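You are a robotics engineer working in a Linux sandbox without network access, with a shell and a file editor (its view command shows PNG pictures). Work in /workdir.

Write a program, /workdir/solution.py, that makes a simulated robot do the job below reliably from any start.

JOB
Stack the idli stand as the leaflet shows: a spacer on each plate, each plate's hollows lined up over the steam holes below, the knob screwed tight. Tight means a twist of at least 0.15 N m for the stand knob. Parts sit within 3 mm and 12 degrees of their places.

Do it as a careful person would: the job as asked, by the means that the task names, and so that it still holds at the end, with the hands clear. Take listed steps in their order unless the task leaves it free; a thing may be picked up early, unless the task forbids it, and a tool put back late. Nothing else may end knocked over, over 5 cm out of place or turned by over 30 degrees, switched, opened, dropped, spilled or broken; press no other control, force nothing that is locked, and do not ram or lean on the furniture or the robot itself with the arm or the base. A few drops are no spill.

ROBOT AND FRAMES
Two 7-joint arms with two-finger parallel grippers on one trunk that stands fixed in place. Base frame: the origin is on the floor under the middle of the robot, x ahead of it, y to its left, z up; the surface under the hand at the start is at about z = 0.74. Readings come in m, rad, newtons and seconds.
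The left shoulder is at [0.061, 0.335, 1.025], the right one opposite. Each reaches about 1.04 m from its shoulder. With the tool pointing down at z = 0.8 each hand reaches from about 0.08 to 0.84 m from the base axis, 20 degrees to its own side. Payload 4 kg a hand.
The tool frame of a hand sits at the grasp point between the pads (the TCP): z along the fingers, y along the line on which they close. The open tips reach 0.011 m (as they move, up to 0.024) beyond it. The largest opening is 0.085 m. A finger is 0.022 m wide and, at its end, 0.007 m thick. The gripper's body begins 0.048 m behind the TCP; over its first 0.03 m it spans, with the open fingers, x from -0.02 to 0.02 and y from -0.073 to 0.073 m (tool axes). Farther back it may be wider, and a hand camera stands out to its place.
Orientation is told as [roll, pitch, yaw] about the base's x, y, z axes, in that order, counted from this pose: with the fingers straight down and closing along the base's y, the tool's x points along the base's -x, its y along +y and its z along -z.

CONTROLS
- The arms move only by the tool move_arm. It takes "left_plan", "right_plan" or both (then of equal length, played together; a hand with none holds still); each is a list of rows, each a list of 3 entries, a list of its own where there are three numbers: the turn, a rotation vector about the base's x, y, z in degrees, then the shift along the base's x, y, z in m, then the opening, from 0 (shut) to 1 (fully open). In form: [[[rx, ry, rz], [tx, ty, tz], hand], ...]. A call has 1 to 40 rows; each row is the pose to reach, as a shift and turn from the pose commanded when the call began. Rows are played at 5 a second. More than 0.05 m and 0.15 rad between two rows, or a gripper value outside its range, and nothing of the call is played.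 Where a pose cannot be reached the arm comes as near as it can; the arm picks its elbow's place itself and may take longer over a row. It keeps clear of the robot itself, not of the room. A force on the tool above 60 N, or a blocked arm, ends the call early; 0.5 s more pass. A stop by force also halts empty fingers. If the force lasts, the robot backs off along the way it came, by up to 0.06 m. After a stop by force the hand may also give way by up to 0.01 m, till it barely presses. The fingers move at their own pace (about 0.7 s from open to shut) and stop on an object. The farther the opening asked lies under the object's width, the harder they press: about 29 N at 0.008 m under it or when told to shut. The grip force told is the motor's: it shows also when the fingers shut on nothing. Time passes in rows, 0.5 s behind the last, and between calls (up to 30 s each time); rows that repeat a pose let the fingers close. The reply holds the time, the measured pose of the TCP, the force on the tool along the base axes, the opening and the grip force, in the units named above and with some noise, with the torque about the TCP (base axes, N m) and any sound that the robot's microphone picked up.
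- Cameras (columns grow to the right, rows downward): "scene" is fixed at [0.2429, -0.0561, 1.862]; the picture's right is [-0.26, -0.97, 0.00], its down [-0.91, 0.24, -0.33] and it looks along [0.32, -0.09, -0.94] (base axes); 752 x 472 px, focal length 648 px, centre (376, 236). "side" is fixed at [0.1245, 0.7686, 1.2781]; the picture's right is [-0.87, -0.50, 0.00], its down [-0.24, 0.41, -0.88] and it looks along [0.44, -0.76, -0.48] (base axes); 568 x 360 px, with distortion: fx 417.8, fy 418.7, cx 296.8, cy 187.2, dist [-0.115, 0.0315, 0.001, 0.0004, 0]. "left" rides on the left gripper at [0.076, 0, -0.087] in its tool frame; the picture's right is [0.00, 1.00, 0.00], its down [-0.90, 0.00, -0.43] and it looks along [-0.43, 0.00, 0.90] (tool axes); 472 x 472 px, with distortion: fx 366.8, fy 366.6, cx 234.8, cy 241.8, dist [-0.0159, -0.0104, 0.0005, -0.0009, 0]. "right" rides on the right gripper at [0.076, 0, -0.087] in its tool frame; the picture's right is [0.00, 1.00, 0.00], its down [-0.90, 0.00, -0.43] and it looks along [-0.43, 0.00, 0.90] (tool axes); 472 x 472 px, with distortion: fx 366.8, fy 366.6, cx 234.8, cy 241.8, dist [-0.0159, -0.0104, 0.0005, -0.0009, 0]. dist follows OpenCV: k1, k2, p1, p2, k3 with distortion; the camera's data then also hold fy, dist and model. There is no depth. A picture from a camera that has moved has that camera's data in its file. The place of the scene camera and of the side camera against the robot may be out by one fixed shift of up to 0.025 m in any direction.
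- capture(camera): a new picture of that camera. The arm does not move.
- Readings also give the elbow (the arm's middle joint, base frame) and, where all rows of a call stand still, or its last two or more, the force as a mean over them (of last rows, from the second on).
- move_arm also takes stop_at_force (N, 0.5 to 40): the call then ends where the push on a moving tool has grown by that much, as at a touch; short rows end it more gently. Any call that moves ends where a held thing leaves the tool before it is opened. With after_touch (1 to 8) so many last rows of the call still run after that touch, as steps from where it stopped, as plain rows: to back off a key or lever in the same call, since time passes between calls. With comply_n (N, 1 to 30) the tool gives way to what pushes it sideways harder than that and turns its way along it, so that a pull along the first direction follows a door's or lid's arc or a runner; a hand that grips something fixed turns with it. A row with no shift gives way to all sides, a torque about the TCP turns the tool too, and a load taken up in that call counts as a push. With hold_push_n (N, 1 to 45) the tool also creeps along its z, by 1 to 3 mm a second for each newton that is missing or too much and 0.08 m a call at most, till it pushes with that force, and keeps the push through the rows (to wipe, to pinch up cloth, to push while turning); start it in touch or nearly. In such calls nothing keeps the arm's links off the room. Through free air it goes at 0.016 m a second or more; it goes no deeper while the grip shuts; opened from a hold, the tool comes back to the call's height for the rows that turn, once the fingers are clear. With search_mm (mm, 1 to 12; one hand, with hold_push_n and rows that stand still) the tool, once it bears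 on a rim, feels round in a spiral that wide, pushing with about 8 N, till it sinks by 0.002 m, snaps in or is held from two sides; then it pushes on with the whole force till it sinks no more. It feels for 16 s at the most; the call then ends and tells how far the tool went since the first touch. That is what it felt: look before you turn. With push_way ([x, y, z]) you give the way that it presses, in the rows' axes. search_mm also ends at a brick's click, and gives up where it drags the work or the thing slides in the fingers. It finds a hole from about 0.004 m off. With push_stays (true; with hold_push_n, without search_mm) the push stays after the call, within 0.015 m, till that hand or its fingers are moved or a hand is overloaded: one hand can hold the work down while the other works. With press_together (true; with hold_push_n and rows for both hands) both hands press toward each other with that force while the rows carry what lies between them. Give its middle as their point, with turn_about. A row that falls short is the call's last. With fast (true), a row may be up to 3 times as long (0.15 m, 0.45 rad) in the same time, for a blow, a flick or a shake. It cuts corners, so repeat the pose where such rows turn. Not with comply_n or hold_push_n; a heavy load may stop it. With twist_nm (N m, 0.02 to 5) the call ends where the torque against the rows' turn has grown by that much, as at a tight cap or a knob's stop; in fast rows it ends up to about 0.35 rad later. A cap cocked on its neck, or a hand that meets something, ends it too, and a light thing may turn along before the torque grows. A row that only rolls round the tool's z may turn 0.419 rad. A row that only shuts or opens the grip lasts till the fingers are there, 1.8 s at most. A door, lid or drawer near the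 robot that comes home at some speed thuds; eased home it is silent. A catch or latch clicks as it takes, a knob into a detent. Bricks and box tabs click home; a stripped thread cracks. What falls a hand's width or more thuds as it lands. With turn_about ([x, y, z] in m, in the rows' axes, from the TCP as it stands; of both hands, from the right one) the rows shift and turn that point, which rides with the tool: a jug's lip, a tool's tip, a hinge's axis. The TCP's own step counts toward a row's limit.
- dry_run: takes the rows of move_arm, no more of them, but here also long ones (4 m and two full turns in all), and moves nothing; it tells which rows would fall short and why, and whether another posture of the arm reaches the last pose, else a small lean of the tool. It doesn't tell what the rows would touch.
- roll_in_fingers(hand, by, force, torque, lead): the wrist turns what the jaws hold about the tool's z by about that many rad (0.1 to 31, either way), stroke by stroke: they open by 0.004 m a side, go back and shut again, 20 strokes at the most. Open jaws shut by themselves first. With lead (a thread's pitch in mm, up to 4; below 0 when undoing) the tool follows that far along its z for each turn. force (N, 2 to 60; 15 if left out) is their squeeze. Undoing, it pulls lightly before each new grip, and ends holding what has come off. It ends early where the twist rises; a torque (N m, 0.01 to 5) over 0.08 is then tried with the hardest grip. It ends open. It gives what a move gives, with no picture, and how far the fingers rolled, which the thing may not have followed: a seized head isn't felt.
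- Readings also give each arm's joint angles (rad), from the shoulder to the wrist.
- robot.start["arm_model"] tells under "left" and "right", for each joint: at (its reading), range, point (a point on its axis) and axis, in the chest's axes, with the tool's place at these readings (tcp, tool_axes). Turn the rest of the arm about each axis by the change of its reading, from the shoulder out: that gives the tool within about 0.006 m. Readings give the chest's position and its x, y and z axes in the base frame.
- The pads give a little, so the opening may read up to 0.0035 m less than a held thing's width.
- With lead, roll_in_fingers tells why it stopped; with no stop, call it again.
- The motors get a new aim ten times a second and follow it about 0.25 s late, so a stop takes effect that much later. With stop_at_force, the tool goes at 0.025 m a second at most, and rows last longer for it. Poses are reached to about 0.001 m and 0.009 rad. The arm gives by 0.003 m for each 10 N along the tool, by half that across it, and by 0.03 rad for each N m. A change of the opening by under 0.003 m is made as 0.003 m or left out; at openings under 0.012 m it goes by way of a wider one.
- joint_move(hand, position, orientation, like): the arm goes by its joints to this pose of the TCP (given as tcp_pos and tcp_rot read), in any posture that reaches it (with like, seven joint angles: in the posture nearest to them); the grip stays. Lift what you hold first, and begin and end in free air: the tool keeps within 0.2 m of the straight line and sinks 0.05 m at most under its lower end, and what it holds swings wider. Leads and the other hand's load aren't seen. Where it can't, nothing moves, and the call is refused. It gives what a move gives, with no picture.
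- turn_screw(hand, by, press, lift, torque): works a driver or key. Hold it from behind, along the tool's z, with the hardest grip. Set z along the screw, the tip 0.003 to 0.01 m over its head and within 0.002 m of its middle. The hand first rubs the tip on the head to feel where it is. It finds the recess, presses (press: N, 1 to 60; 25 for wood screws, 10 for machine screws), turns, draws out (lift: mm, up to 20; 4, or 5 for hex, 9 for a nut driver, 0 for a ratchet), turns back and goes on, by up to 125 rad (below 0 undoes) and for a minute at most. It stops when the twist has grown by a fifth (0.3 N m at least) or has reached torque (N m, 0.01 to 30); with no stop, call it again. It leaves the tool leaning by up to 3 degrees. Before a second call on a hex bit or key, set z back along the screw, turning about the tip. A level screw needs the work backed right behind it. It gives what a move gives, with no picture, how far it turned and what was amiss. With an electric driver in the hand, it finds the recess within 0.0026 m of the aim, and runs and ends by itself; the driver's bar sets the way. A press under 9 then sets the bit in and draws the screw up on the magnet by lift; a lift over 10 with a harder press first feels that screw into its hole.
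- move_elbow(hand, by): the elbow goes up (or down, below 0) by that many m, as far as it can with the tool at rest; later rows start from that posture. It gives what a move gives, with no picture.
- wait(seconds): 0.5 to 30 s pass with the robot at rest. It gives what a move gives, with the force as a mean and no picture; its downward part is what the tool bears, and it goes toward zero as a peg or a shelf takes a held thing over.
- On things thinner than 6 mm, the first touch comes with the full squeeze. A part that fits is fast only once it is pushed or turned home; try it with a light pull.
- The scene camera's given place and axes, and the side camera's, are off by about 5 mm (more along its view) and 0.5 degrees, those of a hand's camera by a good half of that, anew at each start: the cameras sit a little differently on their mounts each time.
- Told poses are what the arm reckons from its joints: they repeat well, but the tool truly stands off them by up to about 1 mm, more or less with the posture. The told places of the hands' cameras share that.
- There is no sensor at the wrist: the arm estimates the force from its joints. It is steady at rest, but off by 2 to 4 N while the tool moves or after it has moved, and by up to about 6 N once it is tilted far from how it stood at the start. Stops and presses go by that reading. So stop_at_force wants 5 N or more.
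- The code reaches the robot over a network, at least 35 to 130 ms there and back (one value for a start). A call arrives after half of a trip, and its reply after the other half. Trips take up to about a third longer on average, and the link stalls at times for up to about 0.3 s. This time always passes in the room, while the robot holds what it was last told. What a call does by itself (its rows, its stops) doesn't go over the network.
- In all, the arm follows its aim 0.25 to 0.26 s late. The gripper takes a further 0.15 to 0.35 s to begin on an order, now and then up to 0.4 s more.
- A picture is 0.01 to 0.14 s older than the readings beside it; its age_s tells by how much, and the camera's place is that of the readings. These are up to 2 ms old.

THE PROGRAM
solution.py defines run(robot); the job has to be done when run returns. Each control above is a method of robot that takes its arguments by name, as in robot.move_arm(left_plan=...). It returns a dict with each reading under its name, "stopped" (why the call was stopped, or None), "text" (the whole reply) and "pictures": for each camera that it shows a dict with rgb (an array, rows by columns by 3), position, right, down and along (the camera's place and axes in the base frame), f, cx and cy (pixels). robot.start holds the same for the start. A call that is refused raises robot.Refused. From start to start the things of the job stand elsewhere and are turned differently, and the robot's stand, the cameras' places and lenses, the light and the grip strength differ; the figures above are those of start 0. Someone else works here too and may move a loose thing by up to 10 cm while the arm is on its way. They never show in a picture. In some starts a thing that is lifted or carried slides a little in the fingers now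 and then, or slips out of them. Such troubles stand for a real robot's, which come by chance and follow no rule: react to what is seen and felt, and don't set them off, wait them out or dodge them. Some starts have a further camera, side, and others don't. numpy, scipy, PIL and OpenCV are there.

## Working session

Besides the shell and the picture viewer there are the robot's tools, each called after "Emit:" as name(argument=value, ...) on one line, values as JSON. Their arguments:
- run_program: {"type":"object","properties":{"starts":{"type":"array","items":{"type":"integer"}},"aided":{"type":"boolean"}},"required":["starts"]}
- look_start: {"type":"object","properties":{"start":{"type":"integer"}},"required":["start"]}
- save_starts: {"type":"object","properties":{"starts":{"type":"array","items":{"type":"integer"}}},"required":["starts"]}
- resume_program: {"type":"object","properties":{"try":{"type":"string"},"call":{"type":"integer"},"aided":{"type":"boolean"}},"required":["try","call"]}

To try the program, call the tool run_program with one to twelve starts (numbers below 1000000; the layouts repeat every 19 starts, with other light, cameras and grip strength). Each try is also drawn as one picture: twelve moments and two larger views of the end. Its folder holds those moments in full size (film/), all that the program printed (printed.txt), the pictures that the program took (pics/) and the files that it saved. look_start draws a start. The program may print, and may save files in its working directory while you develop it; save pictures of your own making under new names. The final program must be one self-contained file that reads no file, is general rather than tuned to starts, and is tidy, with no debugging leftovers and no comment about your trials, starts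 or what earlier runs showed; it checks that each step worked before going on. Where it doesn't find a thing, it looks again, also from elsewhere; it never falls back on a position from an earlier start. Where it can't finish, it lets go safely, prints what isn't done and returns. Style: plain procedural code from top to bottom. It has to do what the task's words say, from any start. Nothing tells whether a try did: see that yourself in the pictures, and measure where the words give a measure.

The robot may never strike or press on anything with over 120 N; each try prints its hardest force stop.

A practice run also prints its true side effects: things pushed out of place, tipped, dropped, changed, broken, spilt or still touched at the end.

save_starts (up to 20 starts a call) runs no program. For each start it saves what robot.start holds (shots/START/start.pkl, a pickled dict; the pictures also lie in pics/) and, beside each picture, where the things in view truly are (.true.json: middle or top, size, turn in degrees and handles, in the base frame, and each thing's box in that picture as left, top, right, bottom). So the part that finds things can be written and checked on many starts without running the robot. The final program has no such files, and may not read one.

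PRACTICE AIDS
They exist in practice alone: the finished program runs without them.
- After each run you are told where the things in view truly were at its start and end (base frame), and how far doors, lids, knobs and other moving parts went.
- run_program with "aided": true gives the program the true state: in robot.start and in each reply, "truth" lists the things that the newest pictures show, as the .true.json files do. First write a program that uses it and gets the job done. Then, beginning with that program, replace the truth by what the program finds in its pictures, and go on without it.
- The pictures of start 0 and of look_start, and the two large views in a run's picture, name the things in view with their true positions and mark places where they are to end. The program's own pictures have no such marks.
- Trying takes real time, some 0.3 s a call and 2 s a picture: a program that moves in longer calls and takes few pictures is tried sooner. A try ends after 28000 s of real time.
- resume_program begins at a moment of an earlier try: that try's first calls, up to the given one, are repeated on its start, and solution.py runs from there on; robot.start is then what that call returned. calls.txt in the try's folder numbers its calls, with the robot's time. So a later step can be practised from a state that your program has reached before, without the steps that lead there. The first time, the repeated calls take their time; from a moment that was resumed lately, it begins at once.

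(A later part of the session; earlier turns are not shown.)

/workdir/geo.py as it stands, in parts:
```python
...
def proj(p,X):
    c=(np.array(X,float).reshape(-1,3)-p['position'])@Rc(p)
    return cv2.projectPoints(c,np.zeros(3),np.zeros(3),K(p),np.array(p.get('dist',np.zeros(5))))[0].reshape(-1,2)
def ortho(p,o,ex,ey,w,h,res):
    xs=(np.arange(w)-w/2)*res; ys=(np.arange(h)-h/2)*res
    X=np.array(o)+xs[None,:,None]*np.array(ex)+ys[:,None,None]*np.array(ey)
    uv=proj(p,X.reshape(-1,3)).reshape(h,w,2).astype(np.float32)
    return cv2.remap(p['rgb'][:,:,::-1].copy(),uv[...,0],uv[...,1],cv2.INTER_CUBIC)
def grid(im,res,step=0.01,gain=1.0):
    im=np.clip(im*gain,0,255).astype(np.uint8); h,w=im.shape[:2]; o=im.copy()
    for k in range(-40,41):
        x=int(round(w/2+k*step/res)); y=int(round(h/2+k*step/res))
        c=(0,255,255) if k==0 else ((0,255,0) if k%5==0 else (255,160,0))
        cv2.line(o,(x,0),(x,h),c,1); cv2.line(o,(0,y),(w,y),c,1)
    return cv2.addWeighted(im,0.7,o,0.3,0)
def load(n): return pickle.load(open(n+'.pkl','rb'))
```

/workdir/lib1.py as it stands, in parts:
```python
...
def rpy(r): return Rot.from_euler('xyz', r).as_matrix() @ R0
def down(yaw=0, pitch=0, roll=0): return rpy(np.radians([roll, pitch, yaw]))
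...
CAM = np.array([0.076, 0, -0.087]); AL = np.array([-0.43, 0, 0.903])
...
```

View /workdir/v/c.png

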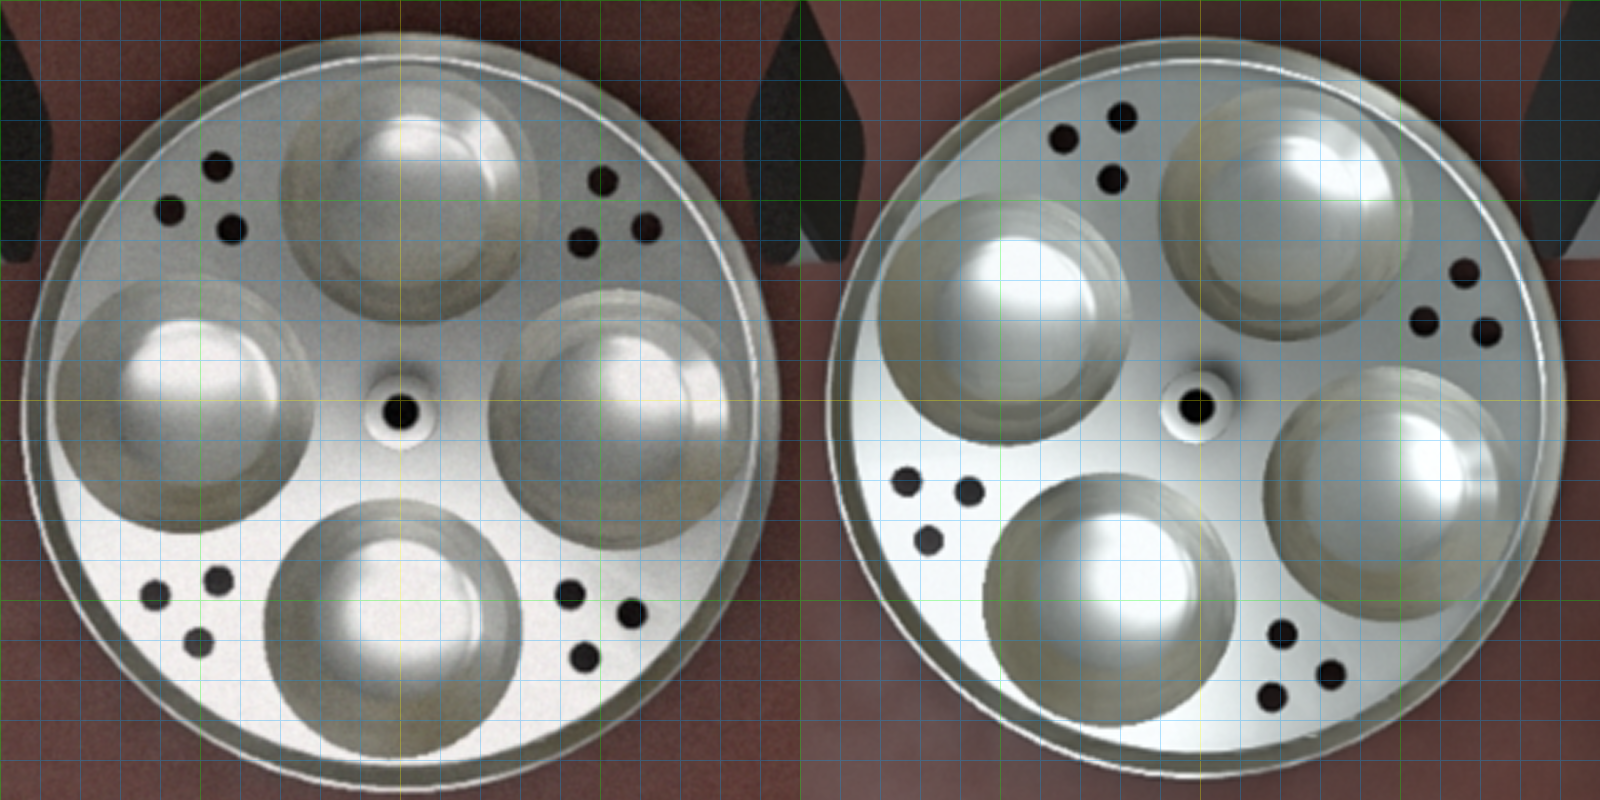

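```bash
cd /workdir; cat > t_kin.py <<'EOF'
from geo import *
np.set_printoptions(precision=3,suppress=True,linewidth=200)
d=pickle.load(open('shots/3/start.pkl','rb'))
def chain(h,q):
    m=d['arm_model'][h]; n=len(q)
    R=np.tile(np.eye(3),(n,1,1)); t=np.tile(d['chest position'],(n,1)); P=[];A=[]
    for i in range(7):
        p=R@np.array(m['point'][i])+t; a=R@np.array(m['axis'][i])
        Ri=Rot.from_rotvec(a*(q[:,i]-m['at'][i])[:,None]).as_matrix()
        R=Ri@R; t=np.einsum('nij,nj->ni',Ri,t-p)+p; P.append(p);A.append(a)
    return np.stack(P,1),np.stack(A,1),R@np.array(m['tcp'])+t,R@np.array(m['tool_axes']).T
def follow(h,q,p,R):
    P,A,p0,R0_=chain(h,q); rv=Rot.from_matrix(R@R0_[0].T).as_rotvec()
    for s in np.r_[np.linspace(0,1,25)[1:],1,1]:
        P,A,t,Rq=chain(h,q)
        e=np.c_[p0+(p-p0)*s-t,Rot.from_matrix(Rot.from_rotvec(rv*s).as_matrix()@R0_[0]@Rq.transpose(0,2,1)).as_rotvec()]
        J=np.concatenate([np.cross(A,t[:,None]-P),A],2)
        q=q+(J@np.linalg.solve(J.transpose(0,2,1)@J+1e-4*np.eye(6),e[...,None]))[...,0]
    return q
def test(names,h):
    prev=None
    for n in names:
        p,s=load(n); q=np.array([s[h+'_joint angles']])
        P,A,t,R=chain(h,q)
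        line=f"{n[-10:]} fk err {(t[0]-s[h+'_tcp_pos'])*1000} elbow {s[h+'_elbow']} q {q[0]}"
        if prev is not None: line+=f"  pred-real {(follow(h,prev,np.array(s[h+'_tcp_pos']),rpy(s[h+'_tcp_rot']))-q)[0]}"
        print(line); prev=q
test([f'runs/005_start3/cal{k}' for k in range(13)],'left')
test([f'runs/005_start3/cal{k}' for k in range(13,26)],'right')
test([f'runs/004_start3/p1_{k}' for k in ('pre','at','lift','over','in','seat','back')],'left')
test([f'runs/004_start3/s1_{k}' for k in ('pre','at','lift','over','in','seat','back')],'right')
EOF
python3 t_kin.py; python3 -c "
from geo import *
ims=[]
for s in (0,1,2,3,6,8,9,11,12,14,16,17):
    d=pickle.load(open(f'shots/{s}/start.pkl','rb'))
    a=ortho(d['pictures']['scene'],[0.6,0,0.74],[0,-1,0],[-1,0,0],600,400,0.004)
    b=ortho(d['pictures']['side'],[0.6,0,0.74],[0,-1,0],[-1,0,0],600,400,0.004)
    a[a.sum(2)==0]=b[a.sum(2)==0]
    ims.append(grid(a,0.004,0.1))
cv2.imwrite('v/a.png',np.vstack([np.hstack(ims[i:i+3]) for i in range(0,12,3)]))
"
```

```text
tart3/cal0 fk err [-0.526  0.26   0.148] elbow [0.4039, 0.2641, 1.2579] q [ 0.206  0.988 -0.295  0.557  0.082  2.026  2.738]
tart3/cal1 fk err [0.157 0.054 0.569] elbow [0.4161, 0.2721, 1.242] q [ 0.178  1.033 -0.302  0.789  0.101  1.754  2.747]  pred-real [ 0.003 -0.001  0.009  0.001 -0.007 -0.001  0.004]
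tart3/cal2 fk err [-0.305 -0.442  0.124] elbow [0.447, 0.276, 1.1811] q [ 0.162  1.203 -1.119  0.796  0.963  1.965  3.061]  pred-real [ 0.179 -0.175  0.759  0.017 -0.571 -0.196  0.26 ]
tart3/cal3 fk err [ 0.467 -0.005  0.699] elbow [0.458, 0.2842, 1.154] q [ 0.141  1.272 -1.367  0.852  1.182  2.049  3.063]  pred-real [ 0.024 -0.083  0.239  0.002 -0.191 -0.101  0.063]
tart3/cal4 fk err [-0.605  0.037 -0.115] elbow [0.4658, 0.3308, 1.1341] q [ 0.028  1.323 -1.599  1.068  1.323  2.049  3.056]  pred-real [ 0.001 -0.081  0.169 -0.001 -0.134 -0.102  0.043]
tart3/cal5 fk err [0.316 0.221 0.491] elbow [0.4252, 0.4709, 1.181] q [-0.337  1.206 -1.637  1.592  1.203  1.627  2.655]  pred-real [ 0.02   0.105 -0.133 -0.     0.096  0.133 -0.049]
tart3/cal6 fk err [ 0.159 -0.114  0.424] elbow [0.3651, 0.5901, 1.1521] q [-0.674  1.278 -1.766  2.075  1.435  1.312  2.466]  pred-real [ 0.001  0.004 -0.003 -0.     0.001  0.006  0.   ]
tart3/cal7 fk err [-0.362  0.155 -0.129] elbow [0.4031, 0.452, 1.236] q [-0.307  1.061 -1.576  2.093  1.468  1.395  1.342]  pred-real [-0.002 -0.001  0.    -0.     0.    -0.003  0.   ]
tart3/cal8 fk err [-0.229 -0.546  0.531] elbow [0.424, 0.453, 1.1978] q [-0.295  1.162 -1.581  1.595  1.157  1.567  1.84 ]  pred-real [ 0.001  0.015 -0.017 -0.001  0.014  0.018 -0.007]
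tart3/cal9 fk err [-0.027  0.205 -0.154] elbow [0.3931, 0.4528, 1.2509] q [-0.318  1.018 -1.716  1.581  1.009  1.686  1.801]  pred-real [-0.002 -0.01   0.011  0.    -0.008 -0.011  0.007]
art3/cal10 fk err [-0.313  0.548 -0.043] elbow [0.419, 0.4331, 1.2189] q [-0.25   1.105 -1.485  1.562  1.103  1.499  1.346]  pred-real [ 0.001  0.002 -0.002 -0.001  0.002  0.002 -0.002]
art3/cal11 fk err [-0.343 -0.106  0.191] elbow [0.4479, 0.4459, 1.139] q [-0.262  1.311 -1.517  1.016  0.892  1.77   1.799]  pred-real [ 0.001  0.008 -0.017 -0.002  0.015  0.009 -0.005]
art3/cal12 fk err [-0.263 -0.066 -0.08 ] elbow [0.4678, 0.3649, 1.123] q [-0.059  1.351 -1.342  0.834  0.942  1.869  2.347]  pred-real [-0.005  0.045 -0.124 -0.002  0.104  0.05  -0.034]
art3/cal13 fk err [-0.488 -0.496  0.477] elbow [0.414, -0.3549, 1.2508] q [-0.051  1.014 -0.7    0.604  0.429  2.049  2.773]
art3/cal14 fk err [-0.041  0.214  0.465] elbow [0.4269, -0.3739, 1.2268] q [-0.101  1.08  -0.691  0.822  0.442  1.796  2.742]  pred-real [-0.001  0.002 -0.003 -0.     0.003  0.    -0.001]
art3/cal15 fk err [-0.272 -0.239  0.122] elbow [0.4581, -0.375, 1.1541] q [-0.087  1.274 -1.412  0.958  1.204  2.049  3.06 ]  pred-real [ 0.117 -0.233  0.656  0.006 -0.493 -0.276  0.216]
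art3/cal16 fk err [ 0.054 -0.25   0.952] elbow [0.4581, -0.375, 1.1541] q [-0.087  1.272 -1.412  0.956  1.203  2.049  3.06 ]  pred-real [ 0.002  0.002  0.    -0.001  0.001  0.001  0.001]
art3/cal17 fk err [-0.247  0.002  0.56 ] elbow [0.4579, -0.389, 1.148] q [-0.119  1.288 -1.485  1.021  1.25   2.051  3.058]  pred-real [ 0.003 -0.024  0.056 -0.002 -0.043 -0.03   0.015]
art3/cal18 fk err [-0.11  -0.098  0.193] elbow [0.3858, -0.5521, 1.1711] q [-0.567  1.23  -1.681  1.632  1.225  1.651  2.831]  pred-real [ 0.006  0.034 -0.041 -0.001  0.029  0.042 -0.016]
art3/cal19 fk err [ 0.46  -0.313  0.6  ] elbow [0.2971, -0.6661, 1.117] q [-0.923  1.363 -1.831  2.032  1.395  1.377  2.766]  pred-real [-0.     0.001  0.001  0.001 -0.    -0.001 -0.001]
art3/cal20 fk err [0.163 0.048 0.385] elbow [0.3559, -0.561, 1.216] q [-0.63   1.114 -1.669  2.175  1.497  1.386  1.552]  pred-real [ 0.001  0.004 -0.002 -0.     0.     0.005  0.   ]
art3/cal21 fk err [-0.019  0.083  0.152] elbow [0.3878, -0.537, 1.188] q [-0.532  1.187 -1.634  1.653  1.185  1.593  2.012]  pred-real [ 0.002  0.006 -0.006 -0.001  0.005  0.008 -0.004]
art3/cal22 fk err [-0.236  0.253  0.131] elbow [0.3529, -0.5361, 1.2459] q [-0.574  1.033 -1.772  1.642  1.018  1.707  1.988]  pred-real [-0.001 -0.002  0.003 -0.001 -0.002 -0.002  0.002]
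art3/cal23 fk err [-0.168 -0.541 -0.077] elbow [0.3849, -0.5151, 1.2179] q [-0.487  1.11  -1.522  1.62   1.112  1.51   1.518]  pred-real [-0.     0.006 -0.009 -0.     0.006  0.006 -0.006]
art3/cal24 fk err [-0.298 -0.091 -0.053] elbow [0.4271, -0.5031, 1.137] q [-0.412  1.316 -1.517  0.981  0.925  1.852  1.969]  pred-real [ 0.001 -0.    -0.    -0.001  0.001  0.    -0.001]
art3/cal25 fk err [-0.41  -0.035  0.133] elbow [0.4549, -0.4329, 1.1269] q [-0.23   1.34  -1.337  0.88   0.988  1.895  2.491]  pred-real [-0.006  0.049 -0.128 -0.002  0.106  0.055 -0.038]
rt3/p1_pre fk err [-0.308  0.08   0.217] elbow [0.3, 0.2351, 1.357] q [ 0.396  0.658  0.178  2.292  0.536 -0.508  2.817]
art3/p1_at fk err [ 0.156 -0.263  0.474] elbow [0.3111, 0.2062, 1.3389] q [ 0.48   0.724  0.279  2.288  0.567 -0.576  2.751]  pred-real [-0.058 -0.005 -0.079 -0.001 -0.069  0.024  0.088]
t3/p1_lift fk err [ 0.579 -0.576  0.634] elbow [0.2881, 0.226, 1.3629] q [ 0.449  0.634  0.251  2.286  0.632 -0.499  2.707]  pred-real [-0.004  0.    -0.004  0.    -0.001  0.003  0.003]
t3/p1_over fk err [ 0.318  0.692 -0.072] elbow [0.2309, 0.271, 1.4039] q [ 0.368  0.454 -0.56   1.95   1.243  0.421  1.787]  pred-real [ 0.553 -0.066  0.746  0.02  -0.83  -0.243  0.729]
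art3/p1_in fk err [0.434 0.661 0.459] elbow [0.2401, 0.2479, 1.3959] q [ 0.457  0.494 -0.459  1.991  1.457  0.384  1.548]  pred-real [-0.001  0.002 -0.002 -0.001 -0.     0.     0.001]
t3/p1_seat fk err [-0.948 -0.005 -0.408] elbow [0.336, 0.213, 1.3199] q [ 0.421  0.801 -0.525  2.07   2.196  0.572  0.869]  pred-real [-0.001 -0.     0.001 -0.001  0.003 -0.002 -0.001]
t3/p1_back fk err [-0.133 -0.094  0.096] elbow [0.284, 0.2319, 1.3668] q [ 0.44   0.627 -0.524  2.161  2.053  0.517  0.934]  pred-real [-0.     0.     0.001 -0.     0.001 -0.001 -0.002]
rt3/s1_pre fk err [-0.497 -0.815  0.006] elbow [0.2781, -0.6279, 1.227] q [-0.911  1.084 -1.501  2.531  1.824  0.62   2.309]
art3/s1_at fk err [-0.423 -0.572  0.151] elbow [0.302, -0.6399, 1.1741] q [-0.88   1.222 -1.504  2.531  1.88   0.74   2.318]  pred-real [ 0.004 -0.062  0.059 -0.001  0.04  -0.082 -0.037]
t3/s1_lift fk err [ 0.128 -0.518 -0.039] elbow [0.3049, -0.6418, 1.1648] q [-0.878  1.246 -1.506  2.532  1.888  0.763  2.321]  pred-real [-0.    -0.011  0.012  0.001  0.01  -0.017 -0.007]
t3/s1_over fk err [ 0.091 -0.364  0.276] elbow [0.3629, -0.5079, 1.2569] q [-0.499  1.002 -1.574  2.     1.382  0.777  2.574]  pred-real [ 0.004  0.049 -0.046 -0.     0.035  0.061 -0.015]
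art3/s1_in fk err [ 0.451 -0.327  0.316] elbow [0.3661, -0.5059, 1.254] q [-0.49   1.009 -1.546  2.012  1.415  0.756  2.552]  pred-real [ 0.     0.004 -0.003  0.001  0.003  0.003 -0.001]
t3/s1_seat fk err [ 0.641 -0.284  0.718] elbow [0.3659, -0.506, 1.2552] q [-0.49   1.007 -1.545  2.012  1.415  0.754  2.552]  pred-real [ 0.     0.003 -0.001  0.001  0.     0.001  0.   ]
t3/s1_back fk err [0.253 0.102 1.094] elbow [0.3281, -0.542, 1.2698] q [-0.632  0.963 -1.71   2.019  1.236  0.827  2.679]  pred-real [ 0.003  0.006 -0.003  0.     0.005  0.008 -0.003]
```

View /workdir/v/a.png

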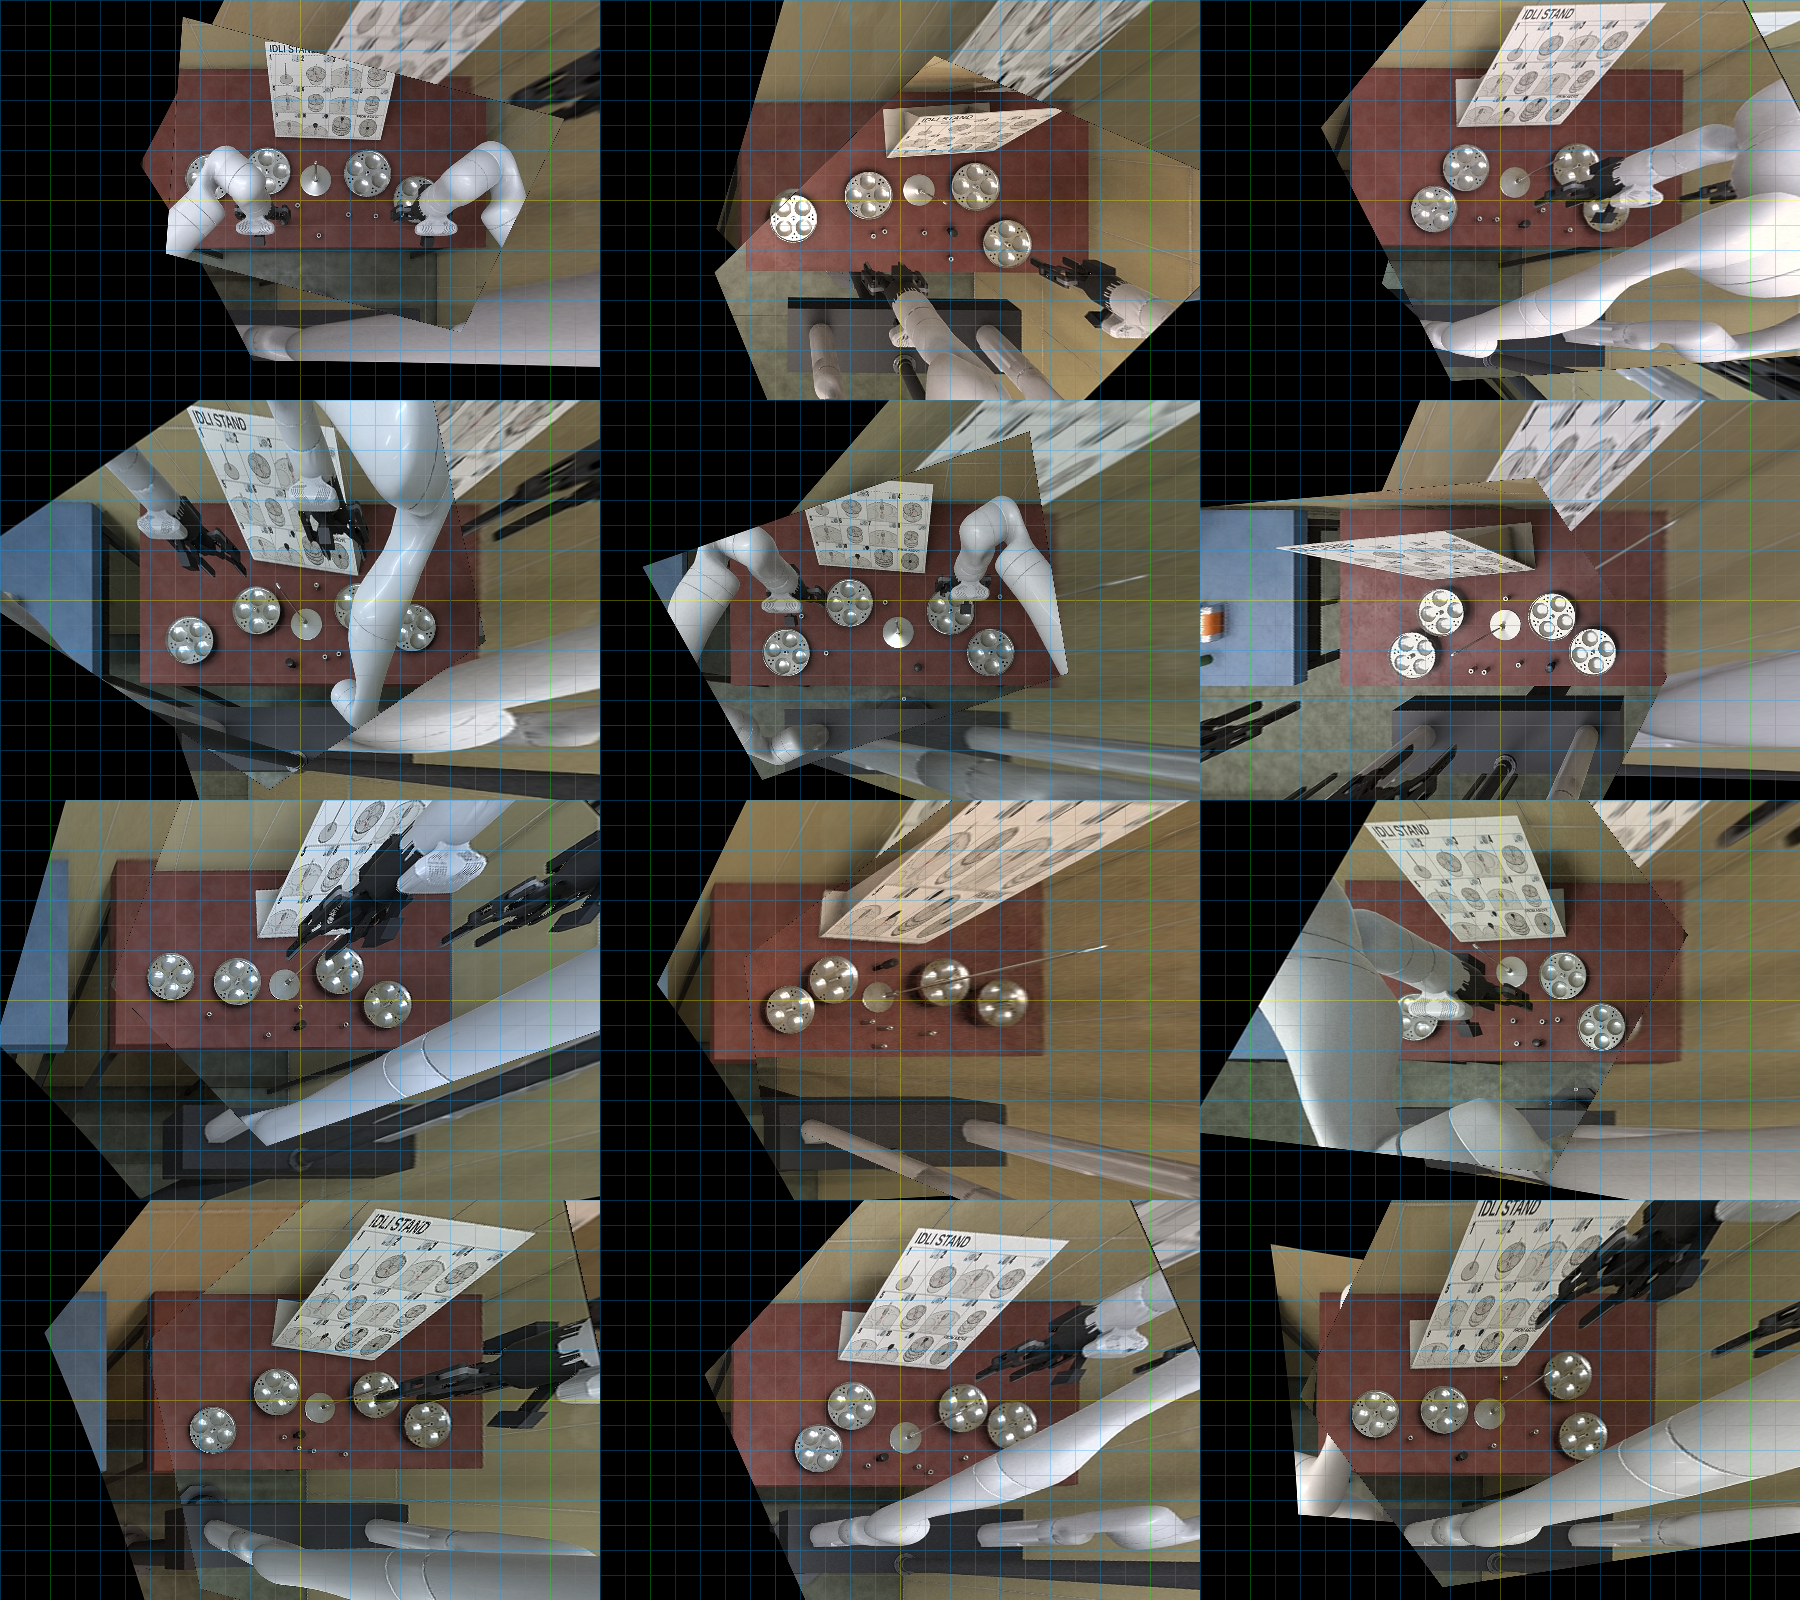

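```bash
cd /workdir; mkdir -p src; cat > t_rest.py <<'EOF'
from geo import *
import itertools
np.set_printoptions(precision=3,suppress=True,linewidth=200)
exec(open('t_kin.py').read().split('def test')[0])
p=d['pictures']['left']
CR=np.array([[0,1,0],[-.9029,0,-.4299],[-.4299,0,.9029]]).T
q0=np.array([d['left_joint angles']])
out=[]
for x,y,z,yaw,lean,roll in itertools.product((0.36,0.44),(0.36,0.42),(1.06,),(0,15,30,45),(-15,0,10),(-25,-35,-45)):
    R=down(yaw,-lean,roll); t=np.array([x,y,z])
    q=follow('left',q0,t,R); P,A,_,_=chain('left',q)
    v=dict(p); v['position']=t+R@CAM; v['right'],v['down'],v['along']=(R@CR).T
    U=proj(v,[[a,b,0.79] for a in (0.42,0.76) for b in (-0.14,0.12)])
    m=min(U.min(),472-U.max()); 
    out.append((m,x,y,z,yaw,lean,roll,q[0],P[0,3],U.ravel().round()))
for o in sorted(out,key=lambda o:-o[0])[:25]: print(*o)
EOF
python3 t_rest.py
```

```text
126.1147236694809 0.36 0.36 1.06 0 10 -45 [-0.826  0.221 -0.077  1.886 -0.63   1.548  4.146] [0.118 0.401 1.436] [140. 126. 256. 148. 181. 284. 274. 341.]
121.99042282425918 0.36 0.42 1.06 0 10 -45 [-0.91   0.313 -0.053  1.756 -0.575  1.635  4.202] [0.135 0.435 1.425] [122. 123. 222. 141. 165. 274. 249. 325.]
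106.24453276760397 0.36 0.42 1.06 0 0 -45 [-0.893  0.368 -0.124  1.666 -0.496  1.692  3.995] [0.15  0.451 1.418] [122. 150. 219. 178. 142. 305. 223. 366.]
106.06380924397484 0.44 0.36 1.06 0 0 -45 [-0.799  0.437 -0.318  1.581 -0.545  1.56   3.749] [0.179 0.46  1.407] [135. 106. 253. 121. 154. 284. 248. 347.]
103.85000051418939 0.44 0.42 1.06 0 0 -45 [-0.861  0.511 -0.28   1.455 -0.499  1.662  3.8  ] [0.189 0.488 1.393] [116. 104. 218. 116. 138. 274. 222. 330.]
95.86308566259106 0.36 0.36 1.06 15 -15 -45 [-0.804  0.296 -0.117  1.799 -0.575  1.62   3.597] [0.14  0.421 1.428] [142. 119. 243. 191.  99. 282. 167. 376.]
87.58385937136217 0.36 0.36 1.06 0 0 -45 [-0.817  0.282 -0.155  1.793 -0.552  1.604  3.935] [0.135 0.418 1.429] [140. 155. 252. 187. 158. 317. 248. 384.]
86.63402764264333 0.36 0.42 1.06 15 -15 -45 [-0.879  0.382 -0.085  1.668 -0.519  1.711  3.654] [0.155 0.454 1.416] [125. 107. 214. 171.  87. 265. 148. 351.]
86.17958648023 0.44 0.42 1.06 0 -15 -45 [-0.785  0.623 -0.3    1.291 -0.412  1.826  3.533] [0.228 0.506 1.368] [120. 145. 217. 171. 102. 315. 180. 386.]
78.4540527015046 0.36 0.36 1.06 0 0 -35 [-0.706  0.187 -0.116  1.794 -0.476  1.534  3.839] [0.115 0.384 1.439] [ 78. 160. 202. 187. 109. 328. 210. 385.]
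76.62150292543544 0.36 0.36 1.06 0 10 -35 [-0.7    0.108 -0.016  1.902 -0.567  1.455  4.041] [0.091 0.363 1.443] [ 77. 130. 203. 148. 131. 291. 232. 339.]
74.95411654787699 0.44 0.36 1.06 0 10 -45 [-0.842  0.369 -0.288  1.692 -0.63   1.47   3.958] [0.155 0.446 1.418] [127.  75. 249.  77. 173. 253. 271. 306.]
74.65186556368477 0.44 0.42 1.06 0 10 -45 [-0.907  0.447 -0.252  1.567 -0.581  1.571  4.002] [0.167 0.475 1.405] [108.  75. 213.  77. 156. 244. 244. 291.]
71.50075931931895 0.36 0.36 1.06 15 0 -45 [-0.79   0.174 -0.006  1.934 -0.66   1.512  3.87 ] [0.107 0.385 1.439] [132.  72. 248. 134. 128. 243. 208. 322.]
69.75587855592889 0.44 0.36 1.06 15 -15 -45 [-0.773  0.443 -0.257  1.589 -0.584  1.581  3.421] [0.184 0.459 1.406] [155.  70. 268. 131. 107. 249. 181. 341.]
69.2480369982286 0.44 0.36 1.06 0 0 -35 [-0.702  0.352 -0.278  1.582 -0.456  1.503  3.667] [0.166 0.427 1.421] [ 69. 109. 199. 121. 103. 294. 208. 348.]
63.781234676989754 0.44 0.36 1.06 0 -15 -45 [-0.726  0.554 -0.338  1.419 -0.457  1.719  3.475] [0.22  0.48  1.384] [137. 150. 250. 180. 117. 328. 205. 408.]
63.44041473789679 0.36 0.36 1.06 15 0 -35 [-0.664  0.091  0.011  1.908 -0.559  1.44   3.715] [0.087 0.358 1.444] [ 63.  72. 195. 134.  71. 254. 164. 328.]
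61.16721618102699 0.36 0.42 1.06 15 0 -45 [-0.881  0.269  0.018  1.805 -0.609  1.598  3.932] [0.127 0.42  1.431] [112.  61. 215. 116. 113. 229. 187. 301.]
59.923441195225905 0.44 0.42 1.06 15 -15 -45 [-0.837  0.518 -0.22   1.46  -0.539  1.685  3.469] [0.194 0.487 1.391] [136.  60. 235. 113.  94. 233. 161. 316.]
58.78650950384926 0.44 0.36 1.06 0 10 -35 [-0.738  0.266 -0.232  1.712 -0.557  1.388  3.87 ] [0.137 0.407 1.431] [ 59.  76. 193.  78. 121. 261. 227. 305.]
57.72781643591975 0.36 0.42 1.06 0 0 -35 [-0.794  0.269 -0.081  1.686 -0.428  1.61   3.929] [0.134 0.413 1.431] [ 58. 156. 167. 180.  91. 317. 183. 370.]
56.87715459296351 0.44 0.36 1.06 0 -15 -35 [-0.631  0.497 -0.312  1.394 -0.353  1.7    3.413] [0.217 0.452 1.396] [ 75. 155. 199. 180.  66. 345. 170. 415.]
55.49525445195718 0.36 0.42 1.06 0 10 -35 [-0.801  0.199  0.012  1.791 -0.523  1.534  4.133] [0.114 0.393 1.437] [ 55. 127. 168. 143. 113. 282. 205. 326.]
48.27689887952715 0.44 0.36 1.06 15 -15 -35 [-0.667  0.402 -0.235  1.533 -0.466  1.577  3.314] [0.185 0.435 1.413] [ 89.  70. 215. 130.  48. 262. 139. 350.]
```

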